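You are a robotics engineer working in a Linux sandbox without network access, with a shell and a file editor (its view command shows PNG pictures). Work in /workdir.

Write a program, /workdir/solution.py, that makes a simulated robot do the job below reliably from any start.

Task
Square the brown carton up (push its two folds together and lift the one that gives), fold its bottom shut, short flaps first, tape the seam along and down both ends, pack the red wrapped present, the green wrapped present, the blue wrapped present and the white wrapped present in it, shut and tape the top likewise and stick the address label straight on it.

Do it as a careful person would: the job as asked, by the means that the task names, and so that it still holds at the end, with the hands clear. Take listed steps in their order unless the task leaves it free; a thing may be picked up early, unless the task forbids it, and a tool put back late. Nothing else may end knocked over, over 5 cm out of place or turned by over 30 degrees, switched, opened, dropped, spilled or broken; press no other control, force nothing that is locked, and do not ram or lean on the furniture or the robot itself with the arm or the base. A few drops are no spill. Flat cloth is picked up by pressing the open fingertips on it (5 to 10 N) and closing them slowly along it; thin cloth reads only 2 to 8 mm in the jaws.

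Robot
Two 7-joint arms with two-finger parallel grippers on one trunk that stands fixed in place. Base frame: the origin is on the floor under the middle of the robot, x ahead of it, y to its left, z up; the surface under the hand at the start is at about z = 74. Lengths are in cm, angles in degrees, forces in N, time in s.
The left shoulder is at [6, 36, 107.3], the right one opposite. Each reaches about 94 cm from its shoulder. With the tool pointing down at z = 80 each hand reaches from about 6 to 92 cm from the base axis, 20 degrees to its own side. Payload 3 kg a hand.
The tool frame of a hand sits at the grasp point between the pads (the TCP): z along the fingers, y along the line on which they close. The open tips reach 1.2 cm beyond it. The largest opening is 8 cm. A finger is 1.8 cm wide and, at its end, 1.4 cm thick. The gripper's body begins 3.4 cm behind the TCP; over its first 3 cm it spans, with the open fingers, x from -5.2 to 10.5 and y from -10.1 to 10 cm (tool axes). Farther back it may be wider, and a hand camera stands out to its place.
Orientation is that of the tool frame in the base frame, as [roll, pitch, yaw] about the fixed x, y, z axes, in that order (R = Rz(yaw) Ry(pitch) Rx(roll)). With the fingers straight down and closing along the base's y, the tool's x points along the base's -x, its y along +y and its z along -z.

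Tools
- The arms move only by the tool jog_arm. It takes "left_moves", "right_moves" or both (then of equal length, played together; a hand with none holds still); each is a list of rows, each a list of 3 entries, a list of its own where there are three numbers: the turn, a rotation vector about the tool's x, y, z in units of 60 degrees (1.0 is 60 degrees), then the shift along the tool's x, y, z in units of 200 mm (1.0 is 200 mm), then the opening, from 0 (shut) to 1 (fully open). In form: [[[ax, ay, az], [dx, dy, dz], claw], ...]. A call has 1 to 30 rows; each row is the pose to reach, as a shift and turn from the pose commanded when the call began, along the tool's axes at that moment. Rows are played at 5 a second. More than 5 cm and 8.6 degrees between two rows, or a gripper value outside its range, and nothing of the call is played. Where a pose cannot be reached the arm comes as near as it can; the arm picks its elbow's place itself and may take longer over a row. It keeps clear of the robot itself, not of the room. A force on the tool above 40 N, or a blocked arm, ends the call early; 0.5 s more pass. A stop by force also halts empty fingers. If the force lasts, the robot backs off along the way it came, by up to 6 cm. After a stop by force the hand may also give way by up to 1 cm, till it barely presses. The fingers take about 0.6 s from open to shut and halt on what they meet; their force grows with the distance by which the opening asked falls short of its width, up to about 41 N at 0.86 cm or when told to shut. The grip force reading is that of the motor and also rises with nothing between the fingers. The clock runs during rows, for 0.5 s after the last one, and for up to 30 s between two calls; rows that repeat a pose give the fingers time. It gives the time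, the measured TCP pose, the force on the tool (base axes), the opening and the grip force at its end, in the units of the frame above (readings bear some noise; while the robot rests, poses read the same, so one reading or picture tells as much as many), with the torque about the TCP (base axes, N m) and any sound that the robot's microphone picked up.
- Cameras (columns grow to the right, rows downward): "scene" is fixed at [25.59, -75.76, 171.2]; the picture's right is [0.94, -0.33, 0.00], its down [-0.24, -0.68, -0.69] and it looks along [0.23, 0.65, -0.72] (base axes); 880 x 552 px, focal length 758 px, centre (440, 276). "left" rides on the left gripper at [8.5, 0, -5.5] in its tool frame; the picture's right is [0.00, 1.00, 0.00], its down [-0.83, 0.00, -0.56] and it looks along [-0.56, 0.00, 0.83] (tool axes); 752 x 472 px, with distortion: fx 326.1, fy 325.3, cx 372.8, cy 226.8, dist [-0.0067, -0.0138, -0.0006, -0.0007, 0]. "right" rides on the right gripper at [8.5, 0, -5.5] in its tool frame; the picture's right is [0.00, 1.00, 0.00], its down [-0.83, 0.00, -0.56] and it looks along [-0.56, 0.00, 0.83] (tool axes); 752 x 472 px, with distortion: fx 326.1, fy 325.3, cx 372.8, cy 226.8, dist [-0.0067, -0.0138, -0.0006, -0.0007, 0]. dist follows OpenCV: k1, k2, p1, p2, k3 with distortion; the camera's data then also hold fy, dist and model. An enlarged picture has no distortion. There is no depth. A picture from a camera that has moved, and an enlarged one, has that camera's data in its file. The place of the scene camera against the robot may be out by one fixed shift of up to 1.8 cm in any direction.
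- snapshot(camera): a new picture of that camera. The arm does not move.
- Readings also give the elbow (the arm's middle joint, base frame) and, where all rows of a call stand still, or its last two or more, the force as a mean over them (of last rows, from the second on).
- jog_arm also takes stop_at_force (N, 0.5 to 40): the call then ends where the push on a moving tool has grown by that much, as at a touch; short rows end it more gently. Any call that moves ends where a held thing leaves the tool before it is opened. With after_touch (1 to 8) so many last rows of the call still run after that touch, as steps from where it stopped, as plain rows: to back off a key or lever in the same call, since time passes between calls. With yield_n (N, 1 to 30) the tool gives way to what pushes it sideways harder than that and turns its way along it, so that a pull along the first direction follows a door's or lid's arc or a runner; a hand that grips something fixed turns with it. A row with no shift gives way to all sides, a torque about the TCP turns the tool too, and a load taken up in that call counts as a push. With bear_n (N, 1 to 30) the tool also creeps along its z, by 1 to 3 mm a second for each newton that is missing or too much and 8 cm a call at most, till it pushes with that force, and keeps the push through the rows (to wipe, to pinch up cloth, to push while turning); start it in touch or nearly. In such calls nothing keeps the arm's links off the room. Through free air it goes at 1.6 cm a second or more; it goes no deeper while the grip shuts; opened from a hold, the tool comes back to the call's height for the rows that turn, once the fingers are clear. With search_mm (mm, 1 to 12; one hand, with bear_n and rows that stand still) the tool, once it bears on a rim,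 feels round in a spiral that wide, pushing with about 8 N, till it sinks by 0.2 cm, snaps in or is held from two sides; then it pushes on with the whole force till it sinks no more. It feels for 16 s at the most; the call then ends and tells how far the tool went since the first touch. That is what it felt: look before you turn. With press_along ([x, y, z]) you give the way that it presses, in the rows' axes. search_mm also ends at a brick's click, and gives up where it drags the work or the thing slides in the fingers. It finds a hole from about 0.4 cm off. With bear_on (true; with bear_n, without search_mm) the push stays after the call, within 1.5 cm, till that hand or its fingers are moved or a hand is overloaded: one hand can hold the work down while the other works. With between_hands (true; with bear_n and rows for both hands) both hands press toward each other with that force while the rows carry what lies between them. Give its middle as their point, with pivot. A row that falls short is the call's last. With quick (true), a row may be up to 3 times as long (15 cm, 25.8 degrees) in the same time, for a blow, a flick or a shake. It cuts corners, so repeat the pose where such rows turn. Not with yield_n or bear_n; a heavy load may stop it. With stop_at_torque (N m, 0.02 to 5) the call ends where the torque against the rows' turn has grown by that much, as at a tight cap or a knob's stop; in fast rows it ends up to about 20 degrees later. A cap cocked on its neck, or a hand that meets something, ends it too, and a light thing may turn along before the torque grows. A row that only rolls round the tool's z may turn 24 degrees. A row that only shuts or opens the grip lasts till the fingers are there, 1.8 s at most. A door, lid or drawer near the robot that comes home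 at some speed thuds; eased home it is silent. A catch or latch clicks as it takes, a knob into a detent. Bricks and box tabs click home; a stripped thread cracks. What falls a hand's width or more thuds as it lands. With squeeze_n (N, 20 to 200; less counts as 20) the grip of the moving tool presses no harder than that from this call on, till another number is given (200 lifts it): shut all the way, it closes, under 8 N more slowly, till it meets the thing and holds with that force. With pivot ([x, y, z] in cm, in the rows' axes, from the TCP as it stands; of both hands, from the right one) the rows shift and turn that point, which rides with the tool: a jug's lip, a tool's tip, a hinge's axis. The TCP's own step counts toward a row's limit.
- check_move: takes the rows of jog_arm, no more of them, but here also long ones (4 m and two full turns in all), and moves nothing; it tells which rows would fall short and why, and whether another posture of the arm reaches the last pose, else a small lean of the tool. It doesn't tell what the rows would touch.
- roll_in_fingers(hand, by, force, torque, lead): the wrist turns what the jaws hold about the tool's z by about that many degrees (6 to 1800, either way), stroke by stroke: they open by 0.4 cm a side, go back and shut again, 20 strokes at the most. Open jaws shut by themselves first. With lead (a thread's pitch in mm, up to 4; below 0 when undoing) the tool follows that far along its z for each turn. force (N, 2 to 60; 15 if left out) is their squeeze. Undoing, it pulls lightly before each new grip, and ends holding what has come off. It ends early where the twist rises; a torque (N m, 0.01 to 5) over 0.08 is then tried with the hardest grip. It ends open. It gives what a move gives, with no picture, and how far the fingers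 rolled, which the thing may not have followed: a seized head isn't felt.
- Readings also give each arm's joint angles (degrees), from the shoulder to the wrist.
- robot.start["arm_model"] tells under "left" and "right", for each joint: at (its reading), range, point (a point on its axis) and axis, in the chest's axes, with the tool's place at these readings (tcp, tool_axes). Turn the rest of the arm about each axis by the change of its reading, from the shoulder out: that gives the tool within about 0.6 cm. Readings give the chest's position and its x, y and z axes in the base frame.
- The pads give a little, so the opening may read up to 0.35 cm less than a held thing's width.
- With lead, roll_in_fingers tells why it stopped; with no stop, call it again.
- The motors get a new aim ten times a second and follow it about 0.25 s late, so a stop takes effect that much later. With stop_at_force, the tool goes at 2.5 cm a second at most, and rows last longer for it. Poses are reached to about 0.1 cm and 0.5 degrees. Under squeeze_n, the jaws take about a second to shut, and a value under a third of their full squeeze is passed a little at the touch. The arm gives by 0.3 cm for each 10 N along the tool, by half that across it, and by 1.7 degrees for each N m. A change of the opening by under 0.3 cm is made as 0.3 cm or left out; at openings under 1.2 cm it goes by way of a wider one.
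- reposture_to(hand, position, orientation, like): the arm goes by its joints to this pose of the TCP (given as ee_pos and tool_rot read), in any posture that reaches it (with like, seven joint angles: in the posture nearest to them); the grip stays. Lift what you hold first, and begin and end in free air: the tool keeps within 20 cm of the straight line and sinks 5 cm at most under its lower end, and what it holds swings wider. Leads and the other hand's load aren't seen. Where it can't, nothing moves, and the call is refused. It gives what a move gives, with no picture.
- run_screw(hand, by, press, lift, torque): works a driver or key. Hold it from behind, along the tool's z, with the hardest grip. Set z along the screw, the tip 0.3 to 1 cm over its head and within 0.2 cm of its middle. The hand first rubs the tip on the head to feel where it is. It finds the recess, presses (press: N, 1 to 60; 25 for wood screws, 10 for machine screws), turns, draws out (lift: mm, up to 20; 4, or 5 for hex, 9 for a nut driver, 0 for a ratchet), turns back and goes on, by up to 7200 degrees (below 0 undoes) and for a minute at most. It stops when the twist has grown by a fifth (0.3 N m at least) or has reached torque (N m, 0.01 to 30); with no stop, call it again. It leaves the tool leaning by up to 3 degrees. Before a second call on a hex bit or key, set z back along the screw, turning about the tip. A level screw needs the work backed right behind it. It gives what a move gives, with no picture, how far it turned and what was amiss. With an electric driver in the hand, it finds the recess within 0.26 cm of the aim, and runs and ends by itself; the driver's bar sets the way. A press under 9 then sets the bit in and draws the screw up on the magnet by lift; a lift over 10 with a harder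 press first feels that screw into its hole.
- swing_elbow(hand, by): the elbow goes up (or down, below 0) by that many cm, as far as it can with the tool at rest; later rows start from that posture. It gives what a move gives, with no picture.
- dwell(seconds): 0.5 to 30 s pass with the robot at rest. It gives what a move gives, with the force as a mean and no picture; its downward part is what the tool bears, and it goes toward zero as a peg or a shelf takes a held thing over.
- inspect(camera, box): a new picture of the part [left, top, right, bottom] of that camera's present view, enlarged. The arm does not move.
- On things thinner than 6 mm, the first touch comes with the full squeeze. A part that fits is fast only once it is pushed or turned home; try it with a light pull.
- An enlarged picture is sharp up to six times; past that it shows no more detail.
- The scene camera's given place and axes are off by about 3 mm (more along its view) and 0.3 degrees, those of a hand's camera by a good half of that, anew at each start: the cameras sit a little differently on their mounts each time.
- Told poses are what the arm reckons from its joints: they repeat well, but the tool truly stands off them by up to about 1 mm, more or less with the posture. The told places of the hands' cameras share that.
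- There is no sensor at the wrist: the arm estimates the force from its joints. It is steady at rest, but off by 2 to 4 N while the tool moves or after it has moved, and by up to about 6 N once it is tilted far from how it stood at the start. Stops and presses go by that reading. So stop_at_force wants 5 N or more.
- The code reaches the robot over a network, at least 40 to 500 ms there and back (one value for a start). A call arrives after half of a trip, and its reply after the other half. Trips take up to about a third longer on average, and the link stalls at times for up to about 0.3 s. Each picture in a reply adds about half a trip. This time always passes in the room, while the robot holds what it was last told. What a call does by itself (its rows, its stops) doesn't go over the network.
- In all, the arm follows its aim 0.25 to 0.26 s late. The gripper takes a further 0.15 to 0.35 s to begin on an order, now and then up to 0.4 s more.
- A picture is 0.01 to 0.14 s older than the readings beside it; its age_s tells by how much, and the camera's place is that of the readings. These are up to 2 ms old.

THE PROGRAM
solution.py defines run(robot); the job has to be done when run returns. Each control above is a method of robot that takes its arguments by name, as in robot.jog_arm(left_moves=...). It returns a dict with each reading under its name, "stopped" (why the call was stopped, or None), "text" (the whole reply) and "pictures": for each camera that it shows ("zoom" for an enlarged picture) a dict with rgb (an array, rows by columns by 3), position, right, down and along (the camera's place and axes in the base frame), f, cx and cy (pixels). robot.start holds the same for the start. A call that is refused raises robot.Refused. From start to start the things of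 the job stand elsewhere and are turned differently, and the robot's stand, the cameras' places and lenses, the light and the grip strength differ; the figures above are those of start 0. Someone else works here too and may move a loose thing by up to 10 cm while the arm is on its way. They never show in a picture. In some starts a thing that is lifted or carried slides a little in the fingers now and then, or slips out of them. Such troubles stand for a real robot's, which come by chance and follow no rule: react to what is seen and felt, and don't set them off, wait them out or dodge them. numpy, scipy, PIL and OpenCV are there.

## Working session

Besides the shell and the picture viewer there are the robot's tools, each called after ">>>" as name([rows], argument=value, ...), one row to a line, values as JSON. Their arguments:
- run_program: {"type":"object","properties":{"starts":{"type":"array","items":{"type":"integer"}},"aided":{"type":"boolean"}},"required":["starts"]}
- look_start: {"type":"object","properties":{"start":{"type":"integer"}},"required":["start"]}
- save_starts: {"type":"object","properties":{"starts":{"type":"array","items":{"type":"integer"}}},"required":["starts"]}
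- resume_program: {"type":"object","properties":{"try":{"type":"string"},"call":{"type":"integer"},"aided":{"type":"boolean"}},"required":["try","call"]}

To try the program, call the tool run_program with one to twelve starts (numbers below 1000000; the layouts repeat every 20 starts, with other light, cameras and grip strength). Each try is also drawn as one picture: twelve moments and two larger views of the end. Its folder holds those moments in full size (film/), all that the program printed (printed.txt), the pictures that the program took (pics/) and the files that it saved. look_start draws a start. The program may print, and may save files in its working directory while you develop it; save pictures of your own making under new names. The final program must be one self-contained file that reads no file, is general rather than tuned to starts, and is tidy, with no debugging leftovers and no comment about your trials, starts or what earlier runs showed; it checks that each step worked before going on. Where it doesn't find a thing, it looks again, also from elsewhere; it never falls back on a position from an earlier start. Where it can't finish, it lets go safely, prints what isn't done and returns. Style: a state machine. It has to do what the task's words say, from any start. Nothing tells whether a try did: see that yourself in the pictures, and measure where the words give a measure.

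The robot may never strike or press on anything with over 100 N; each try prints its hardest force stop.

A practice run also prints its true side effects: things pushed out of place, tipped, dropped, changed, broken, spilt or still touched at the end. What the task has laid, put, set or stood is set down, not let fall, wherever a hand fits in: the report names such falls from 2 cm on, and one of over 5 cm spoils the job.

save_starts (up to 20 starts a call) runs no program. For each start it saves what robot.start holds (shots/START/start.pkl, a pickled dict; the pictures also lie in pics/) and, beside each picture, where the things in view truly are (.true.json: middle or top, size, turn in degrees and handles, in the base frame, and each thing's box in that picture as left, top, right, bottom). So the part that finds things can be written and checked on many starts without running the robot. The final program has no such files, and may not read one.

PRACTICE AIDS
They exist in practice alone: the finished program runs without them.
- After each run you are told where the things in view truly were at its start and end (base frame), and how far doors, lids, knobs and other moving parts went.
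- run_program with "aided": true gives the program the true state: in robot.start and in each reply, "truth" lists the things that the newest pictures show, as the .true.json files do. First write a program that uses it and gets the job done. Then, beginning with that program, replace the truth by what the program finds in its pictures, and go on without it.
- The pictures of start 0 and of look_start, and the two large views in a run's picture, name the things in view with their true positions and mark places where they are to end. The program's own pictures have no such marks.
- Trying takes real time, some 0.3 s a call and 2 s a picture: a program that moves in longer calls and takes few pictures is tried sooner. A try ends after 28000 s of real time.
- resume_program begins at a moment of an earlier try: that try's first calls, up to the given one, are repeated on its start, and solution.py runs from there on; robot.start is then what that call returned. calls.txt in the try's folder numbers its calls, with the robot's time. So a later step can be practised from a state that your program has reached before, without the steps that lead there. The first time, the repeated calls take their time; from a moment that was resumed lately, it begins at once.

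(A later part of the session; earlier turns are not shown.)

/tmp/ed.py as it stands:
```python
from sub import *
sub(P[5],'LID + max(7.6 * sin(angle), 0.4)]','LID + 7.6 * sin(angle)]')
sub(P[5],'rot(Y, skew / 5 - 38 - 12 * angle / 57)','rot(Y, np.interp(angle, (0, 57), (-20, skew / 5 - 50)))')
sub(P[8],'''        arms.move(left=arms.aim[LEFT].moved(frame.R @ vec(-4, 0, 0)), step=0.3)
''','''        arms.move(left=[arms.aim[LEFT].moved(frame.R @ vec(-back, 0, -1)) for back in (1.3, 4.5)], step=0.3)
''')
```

```bash
cd /workdir; ls; wc -l src/*.py; cat tools/build.sh tools/ed.sh
```

```text
dev
pics
runs
shots
solution.py
src
start0
tools
view
   130 src/p1_geom.py
   169 src/p2_vision.py
   284 src/p3_things.py
   127 src/p4_carton.py
   210 src/p5_poses.py
   160 src/p6_scene.py
   142 src/p7_arms.py
   855 src/p8_job.py
  2077 total
#!/bin/bash
cd /workdir; cat src/p[0-9]*.py > dev/main.py
#!/bin/bash
cd /workdir/tools && python3 -c "import sys; sys.path.insert(0,'.'); exec(open('/tmp/ed.py').read())" && bash build.sh
```

```bash
cd /workdir; cat src/p5*.py src/p6*.py
```

```text
# ---------------------------------------------------------------- hand poses

TIP = vec(0, 0, 1.2)
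TIP_EDGE = vec(0.9, 0, 1.2)
CAMERA = Pose([8.5, 0, -5.5], np.column_stack([(0, 1, 0), (-0.8268, 0, -0.5625), (-0.5625, 0, 0.8268)]))
WRIST = vec(0, 0, -21)
SIGN = {LEFT: 1, RIGHT: -1}
SHOULDER = {LEFT: vec(6, 36, 107.3), RIGHT: vec(6, -36, 107.3)}
EASY_REACH = (36, 73)


def tool(point, R, opening=None, offset=TIP):
    """The hand pose that puts its fingertips (or another point of it) there."""
    return Pose(np.asarray(point, float) - R @ offset, R, opening)


def facing(pose):
    """The yaw of a hand that points about down."""
    return bearing(-pose.R[:, 0])


def leaning(yaw, lean):
    """Like down(yaw), with the hand leaning away from its camera."""
    return down(yaw) @ rot(Y, lean)


def aim_camera(position, target, up):
    along = unit(np.subtract(target, position))
    downward = unit(along * (up @ along) - up)
    return Pose(position, np.column_stack([np.cross(downward, along), downward, along])) @ CAMERA.inv()


def within_reach(hand, pose, reach=EASY_REACH):
    """The pose, shifted on the level if it is too far from the shoulder or too near to it."""
    offset = pose @ WRIST - SHOULDER[hand]
    distance = np.hypot(*offset[:2])
    wanted = np.clip(distance, *np.sqrt(np.maximum(np.square(reach) - offset[2] ** 2, 0)))
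    return pose.moved(vec(*offset[:2], 0) * (wanted / distance - 1))


def aloft(pose):
    """The left hand at carrying height above this pose, but not so near its shoulder that the elbow swings back."""
    return within_reach(LEFT, pose.at_height(TABLE + 25), (43, np.inf))


def left_wrist_bend(pose):
    """Seen from above, how far the fingers point to the right of the left arm's line; near 0 the wrist locks."""
    return wrap(bearing(pose @ WRIST - SHOULDER[LEFT]) - bearing(pose.R[:, 2]))


def overlook(sign, centre, z, yaw=65):
    """Fingers down beside the centre, on the left (+1) or right, the camera looking across it."""
    return Pose([*(centre[:2] - 13 * heading(-sign * yaw)[:2]), z], down(-sign * yaw), 8)


# In the flat carton's frame; sign +1 is the fold beside the short panel, the one that gives.

FLAT_HALF, FLAT_CREASE = 18.5, vec(3.5, 0, 0.35)
FOLD_CONTACT = vec(-0.9, 0, 0.5)


def beside_fold(sign, gap, z=1.4):
    return Pose([-sign * (FLAT_HALF + 0.9 + gap), 0, z], down(90 - 90 * sign), 4)


def fold_lifted(angle, preload):
    return beside_fold(1, -preload).moved(22 * vec(1 - cos(angle), 0, sin(angle)))


def folds_opened(sign, corner, roll, tilt):
    """At a fold while the tube, opened to this corner angle, rolls on its lower crease."""
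    if sign > 0:
        point = vec(-22 * cos(corner - roll) - 0.5, 0, 22 * sin(corner - roll))
        lean = rot(X, -0.25 * tilt) @ rot(Y, -0.83 * tilt)  # askew, or the left wrist would come straight
    else:
        point, lean = vec(15 * cos(roll) + 0.1, 0, 15 * sin(roll) + 0.5), rot(Y, tilt)
    return tool(FLAT_CREASE + point, lean @ down(90 - 90 * sign), 4, FOLD_CONTACT)


def at_lying_flap(out, rise, pitch=62, opening=5):
    """In a frame on the crease of the lying tube's upper bottom flap, x into the tube."""
    return Pose([-out, 0, rise], rot(Y, -pitch) @ down(-90), opening)


# In the standing carton's frame.

def against_flap(angle, radius, tilt, half_width, face):
    """(inward, up) from the crease of a fingertip that touches a flap's outer (+1) or inner (-1) face."""
    normal, corner = vec(cos(angle), -sin(angle)), half_width * vec(cos(tilt), sin(tilt))
    on_flap = radius * vec(sin(angle), cos(angle)) - (face + 1) * SKIN * normal
    return on_flap - face * corner * np.clip(3 * normal @ corner, -1, 1)


def at_short(end, y, inward, z):
    """Shut fingers over a short flap."""
    return tool([end * (11 - inward), y, z], rot(Y, 35 * end) @ down(-90), 0)


def push_short(end, y, angle):
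    return at_short(end, y, *against_flap(angle, np.interp(angle, (90, 128), (4.5, 4)), 35, 1.4, 1))


def at_long(side, inward, z, tilt):
    return tool([0, side * (7.5 - inward), z + LONG_CREASE], rot(X, -side * tilt) @ down(-90 * side), 0)


def push_long_in(side, angle):
    radius, tilt = np.interp(angle, (-20, 0, 50, 90), (7, 6.5, 6.5, 5)), np.interp(angle, (30, 90), (35, 50))
    return at_long(side, *against_flap(angle, radius, tilt, 0.9, 1), tilt)


def push_long_out(side, angle):
    return at_long(side, *against_flap(angle, 6, 10, 0.9, -1), 10)


def on_long_flap(angle, radius):
    """(distance from the seam, height) of a point on a long flap's outer face."""
    return (HALF_WIDTH - radius * sin(angle) + SKIN * cos(angle),
            LONG_CREASE + radius * cos(angle) + SKIN * sin(angle))


def pinch_right_flap(angle):
    return Pose([0, -HALF_WIDTH + 5.5 * sin(angle), 5.9], down(0), 4)


def press_short_flaps(x, z, lean):
    """One finger on each short flap, close to the left long flap."""
    return tool([x, 4.4 + z * sin(lean), z], rot(X, -lean) @ down(-90), 8)


def on_long_edge(side, angle, rise=-0.5, tilt=None):
    """Shut fingertips on a long flap's free edge: pushing its face instead would tip the carton over."""
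    tilt = tilt or np.interp(angle, (0, 40, 66, 90), (20, 35, 45, 55))
    tilt = min(tilt, 38) if side > 0 else tilt  # more would bend the left wrist to its stop
    (y, z), slope = on_long_flap(angle, FLAP - 0.9), max(tilt, 90 - angle)
    return tool([-3.3 * side, side * (y - 0.9 * cos(slope)), z + 0.9 * sin(slope) + rise],
                rot(X, -side * tilt) @ down(-90 * side), 0)


def on_long_flaps(angle, rise=0):
    """At the near end, one finger on each long flap."""
    y, z = on_long_flap(angle, 5.3)
    return tool([-7, 0, z + rise], rot(Y, -15) @ down(0), min(2 * y, 8), TIP_EDGE)


def hold_beside_tape(rise):
    return tool([5, 4.5, LID + rise], rot(X, -25) @ down(-90), 5, TIP_EDGE)


GUN_GRIP = Pose([-4.1, -1.77, 0], leaning(0, 8), 0)
GUN_BESIDE_WALL = -(HALF_WIDTH + SKIN + 4)


def gun_raised(share):
    """In the frame in which the gun lies: raised about its nose and rolled, so that it does not sag in the jaws."""
    R, nose = rot(Y, 20 * share) @ rot(X, 55 * share), GUN_ROLLER - 2.9 * Z
    return tool(nose + np.hypot(*R[:2, 2]) * Z, R, offset=nose)


def gun_way(first, last):
    """The gun's frames from one to the other, with its roller on a straight line."""
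    roller = Pose(GUN_ROLLER)
    return [(first @ roller).toward(last @ roller, share) @ roller.inv() for share in np.linspace(0, 1, 7)]


def gun_on_lid(x, rise, tilt, y=0):
    """The gun's frame with its roller's axis at x on the seam, the handle tilted toward -x."""
    return tool([x, y, LID + rise], rot(Y, -tilt) @ np.column_stack([-Z, X, -Y]), offset=GUN_ROLLER)


def on_gun_roll(gun, yaw, lean):
    """Shut fingertips on top of the roll of a gun that lies flat, leans or stands on its rim."""
    top = min(2.6 / max(abs(gun.R[2, 2]), 0.1), 5.4 / max(np.hypot(*gun.R[:2, 2]), 0.1))
    hub = gun @ (GUN_HUB.mean(0) * (1, 1, 0))
    return tool(hub + top * Z, rot(np.cross(hub - SHOULDER[RIGHT], Z), lean) @ down(yaw), 0)


def on_gun_tail(lean, twist, back=0):
    """In the gun's frame: at the end of its handle, where the gun can swing between the pads."""
    return tool([-13.2, -1.77, 0], leaning(0, lean) @ rot(Z, twist), 6, (0.4 + back) * Z)


def lay_by_tail(slope, lean, twist):
    """In the frame in which the gun is to lie: its nose is on the table and its handle this far from upright."""
    rise = 29.6 * cos(slope) + 3.1 * sin(slope) - 2.9
    return Pose([15.4 - 28.6 * sin(slope), -1.77, rise], leaning(0, lean) @ rot(Z, twist), 0)


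FLIP_GRIP_Z, FLIP_Z, FLIP_END_Z = TABLE + 11.2, TABLE + 18.5, TABLE + 6.7


def squeeze_wall(side, z, turn, gap, yaw=0):
    """Open fingertips on a long wall of a carton turned about its cross axis; z counts from the frame."""
    tilt, carton = 15 * cos(turn), Pose([0, 0, z], rot(Z, yaw) @ rot(Y, turn))
    point = [0, side * (HALF_WIDTH + SKIN + gap + 0.9 * abs(sin(tilt))), 0]
    return carton @ tool(point, rot(X, -side * (90 - tilt)) @ down(-90 * side), 8)


def tip_label(skew, angle):
    """Holding the label's near end while the rest, standing on its far end, is tipped to this angle."""
    bend = [5.2 - 7.6 * cos(angle), 3.6, LID + 7.6 * sin(angle)]
    held = tool(bend, rot(Y, np.interp(angle, (0, 57), (-20, skew / 5 - 50))) @ down(-90), 0, TIP + 2.4 * Z)
    return held @ tool(TIP, rot(Y, skew), 0)


def under_label(skew, inward, rise, opening):
    """In the label's frame, with the lower finger's tip this far past its free end, the hand skewed to the left."""
    return tool([LABEL[0, 0] + inward, 0, rise], rot(Y, -50) @ leaning(-90, skew), opening, TIP - opening / 2 * Y)


# ---------------------------------------------------------------- room to work in

WALL = box((0, 120), (0, 50), (0, 100))
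LEAFLET = box((0, 15), (-21, 21), (0, 28.2))


def cloud(solids):
    """Points about 1.5 cm apart on the lines between each solid's corners, as far as they are low enough to hit."""
    points = []
    for solid in solids:
        first, second = np.triu_indices(len(solid))
        shares = np.linspace(0, 1, 7)[:, None, None]
        points.append((solid[first] * shares + solid[second] * (1 - shares)).reshape(-1, 3))
    points = np.concatenate(points)
    rim = np.concatenate(solids)
    points = np.vstack([rim, points[np.unique(np.floor(points / 2.5), axis=0, return_index=True)[1]]])
    return points[points[:, 2] < TABLE + 30]


def clearances(points, things):
    """Distance of the points from each (frame, solid), below 0 inside it."""
    distances = []
    for frame, solid in things:
        local = frame.inv() @ points
        beyond = np.maximum(solid.min(0) - local, local - solid.max(0))
        if solid is GUN_ROLL:
            beyond = np.c_[np.hypot(*(local - solid.mean(0))[:, :2].T) - 5.4, beyond[:, 2]]
        distances.append((np.linalg.norm(np.maximum(beyond, 0), axis=1) + np.minimum(beyond.max(1), 0)).min())
    return np.array(distances)


def room_beside(carton, grasp):
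    """How far a hand that comes down to this pose stays from the carton."""
    return clearances(cloud(hand_at(grasp) + hand_at(grasp.up(4))), carton.parts()).min()


def arm_strain(pose):
    """Small while the left wrist is well within its range and away from its shoulder."""
    turn, reach = wrap(facing(pose) + 55), np.linalg.norm(pose @ WRIST - SHOULDER[LEFT])
    return (turn / 130) ** 8 + abs(turn) / 1000 + max(35 - reach, 0) / 25


class Scene:
    """Where the things around the carton are."""

    def __init__(self):
        self.edge = self.right_end = self.left_end = None
        self.leaflet = self.gun = self.gun_home = self.label = self.feeder = self.board = None
        self.presents = {}

    def small_things(self):
        things = [(self.feeder, FEEDER), (self.label, UNDER_LABEL), (self.board, BOARD)]
        things += [(self.gun, part) for part in (GUN_HANDLE, GUN_ROLL, GUN_NOSE)]
        things += [(present.frame, present_solid(present.size)) for present in self.presents.values() if present]
        return [(frame, solid) for frame, solid in things if frame is not None]

    def obstacles(self):
        things = self.small_things() + [(level(0, self.left_end, 0), WALL)]
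        if self.leaflet:
            things.append((self.leaflet @ Pose([0, 0, 0], rot(Y, LEAFLET_LEAN)), LEAFLET))
        return things

    def crowding(self, points, carton=None, room=2.5):
        return np.sum(np.maximum(room - clearances(points, self.obstacles() + (carton.parts() if carton else [])), 0) ** 2)

    def best_place(self, poses, solids, yaws, wish, lacks=lambda frame: ()):
        """(x, y, yaw) of a level frame in which these (hand, pose) pairs and solids have room and easy reach."""
        points = cloud(solids + [solid for _, pose in poses for solid in hand_at(pose)])
        wrists = np.array([pose @ WRIST for _, pose in poses])
        shoulders = np.array([SHOULDER[hand] for hand, _ in poses])

        def comfort(p):
            frame = level(*p, 0)
            reach = np.linalg.norm(frame @ wrists - shoulders, axis=1)
            from_other = np.hypot(*(frame @ wrists - shoulders * (1, -1, 1))[:, :2].T)
            excess = vec((EASY_REACH[0] - reach.min()) / 5, 30 - reach.min(), (reach.max() - EASY_REACH[1]) / 3,
                         26 - from_other.min(), self.edge + 15 - p[0], yaws[0] - p[2], p[2] - yaws[1], *lacks(frame))
            detour = np.sum(((p - wish) / (30, 30, 60)) ** 2)
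            return -self.crowding(frame @ points) - np.sum(np.maximum(excess, 0) ** 2) - detour
        starts = [start for yaw in np.linspace(*yaws, 4) for start in sorted(
            box(self.edge + np.arange(15, 30, 4), wish[1] + np.arange(-16, 17, 4), (yaw,)), key=comfort)[-2:]]
        return max((climb(comfort, start, (2, 2, 4), 3) for start in starts), key=lambda result: result[1])[0]

    def place_for_squaring(self, flat):
        table = level(0, 0, 0)
        poses = [(hand, table @ beside_fold(sign, 1)) for hand, sign in SIGN.items()]
        poses.append((LEFT, level(-1, -5, 90, TABLE + 14) @ at_lying_flap(12, 0)))
        return level(*self.best_place(poses, [table @ FLAT], (-95, -72), vec(*flat.p[:2], -85)))

    def risk(self, poses, carton):
        """Under 1 if the right arm has room and reach for these poses."""
        solids, excess = [], []
        for pose in poses:
            wrist, hand = pose @ WRIST, hand_at(pose)
            reach, elbow = np.linalg.norm(wrist - SHOULDER[RIGHT]), (wrist + SHOULDER[RIGHT]) / 2 + 6 * Z
            solids += hand + [np.vstack([end + 5 * CORNERS for end in (wrist, elbow)])]
            excess += [3 * (TABLE + 0.3 - np.concatenate(hand)[:, 2].min()), (33 - reach) / 2, reach - 76,
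                       (abs(wrap(facing(pose) - 40)) - 130) / 5, 20 * (0.6 + pose.R[2, 2])]
        return self.crowding(cloud(solids), carton, 1.2) + np.sum(np.maximum(excess, 0) ** 2)

    def safest(self, options, poses_of, carton):
        """The option with the most upright hand among those that are safe, None if there is none."""
        options = sorted(options, key=lambda option: poses_of(*option)[0].R[2, 2])
        return next((option for option in options if self.risk(poses_of(*option), carton) < 1), None)

    def pull_for(self, gun, carton):
        """How to shift a fallen gun: off its rim, out from behind the carton, or toward its place."""
        away, solids = -carton.frame.R[:, 1], gun_solids(gun)
        if abs(gun.R[2, 2]) < 0.5:
            side = -8 * unit(gun.R[:, 2] * (1, 1, 0))
            return min((side, -side), key=lambda way: self.crowding(cloud(solids) + way, carton, 1) - way @ side / 50)
        beside = min((np.concatenate(solids) - carton.frame.p) @ away)
        if beside < 10:
            return away * (14 - beside)
        way = (self.gun_home.p - gun.p) * (1, 1, 0)
        way += away * max(18 - beside - way @ away, 0)
        return way * min(1, 15 / np.linalg.norm(way))

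    def place_on_board(self, yaw, grip, size, carton):
        """The frame with the most room for a present that the left hand holds at this pose within it."""
        def cost(place):
            solids = hand_at(place @ grip) + [place @ present_solid(size)]
            return self.crowding(cloud(solids), carton, 3) + arm_strain(place @ grip)
        return min((level(*(self.board @ point)[:2], yaw + turn, TABLE + BOARD[-1, 2])
                    for point in box((-5.5, 0, 5.5), (-4.5, 0, 4.5), (0,)) for turn in (0, -45, 45)), key=cost)

    def way_to_slide(self, flat, goal):
        """Frames of the flat carton on a way that bends round what it would meet."""
        outline = cloud([FLAT])

        def way(bend):
            return [flat.toward(goal, share).moved(vec(*bend, 0) * sin(180 * share))
                    for share in np.linspace(0, 1, 13)[1:]]
        bend, _ = climb(lambda b: -sum(self.crowding(frame @ outline) for frame in way(b)) - b @ b / 4,
                        (0, 0), (2, 2), 2)
        return way(bend)

    def place_for_taping(self, z, wish):
        """For the bottom, with the carton on its flaps, there must also be room to turn it over."""
        frame = level(0, 0, 0, z)
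        guns = frame @ [gun_on_lid(*station) for station in (
            (14, -6, 0, GUN_BESIDE_WALL), (14, -6, 0), (12.4, 2.8, 0), (-13.2, -1.8, 66), (-13.2, 1.2, 55),
            (-12, -5, 66), (-15, -5, 30), (-15, -4, 10, GUN_BESIDE_WALL))]
        poses = [(RIGHT, gun @ GUN_GRIP) for gun in guns]
        solids = [solid for gun in guns for solid in gun_solids(gun)] + [drum(0, 0, 14, (TABLE, TABLE + 8))]
        if z == ON_FLAPS:
            poses += [(hand, squeeze_wall(sign, height, turn, 1.5)) for hand, sign in SIGN.items()
                      for height, turn in ((FLIP_GRIP_Z, 0), (FLIP_END_Z, 180))]
            solids.append(box((-11, 11), (-15.5, 15.5), (TABLE + 6, TABLE + 10)))

        to_gun = unit((self.gun_home @ GUN_GRIP @ WRIST - SHOULDER[RIGHT]) * (1, 1, 0))

        def lacks(place):
            """Room for the gun's handle beside the right shoulder, and for the right arm beside the left wrist."""
            handle, wrist = place @ guns[3] @ GUN_TAIL, place @ frame @ on_long_flaps(90) @ WRIST
            return (2 * ((12.5 if z == ON_FLAPS else 9.5) - np.hypot(*(handle - SHOULDER[RIGHT])[:2])),
                    20 - np.cross(to_gun, wrist - SHOULDER[RIGHT])[2])
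        return level(*self.best_place(poses, solids, (0, 21 if z == ON_FLAPS else 28), vec(*wish[:2], 15), lacks), z)
```

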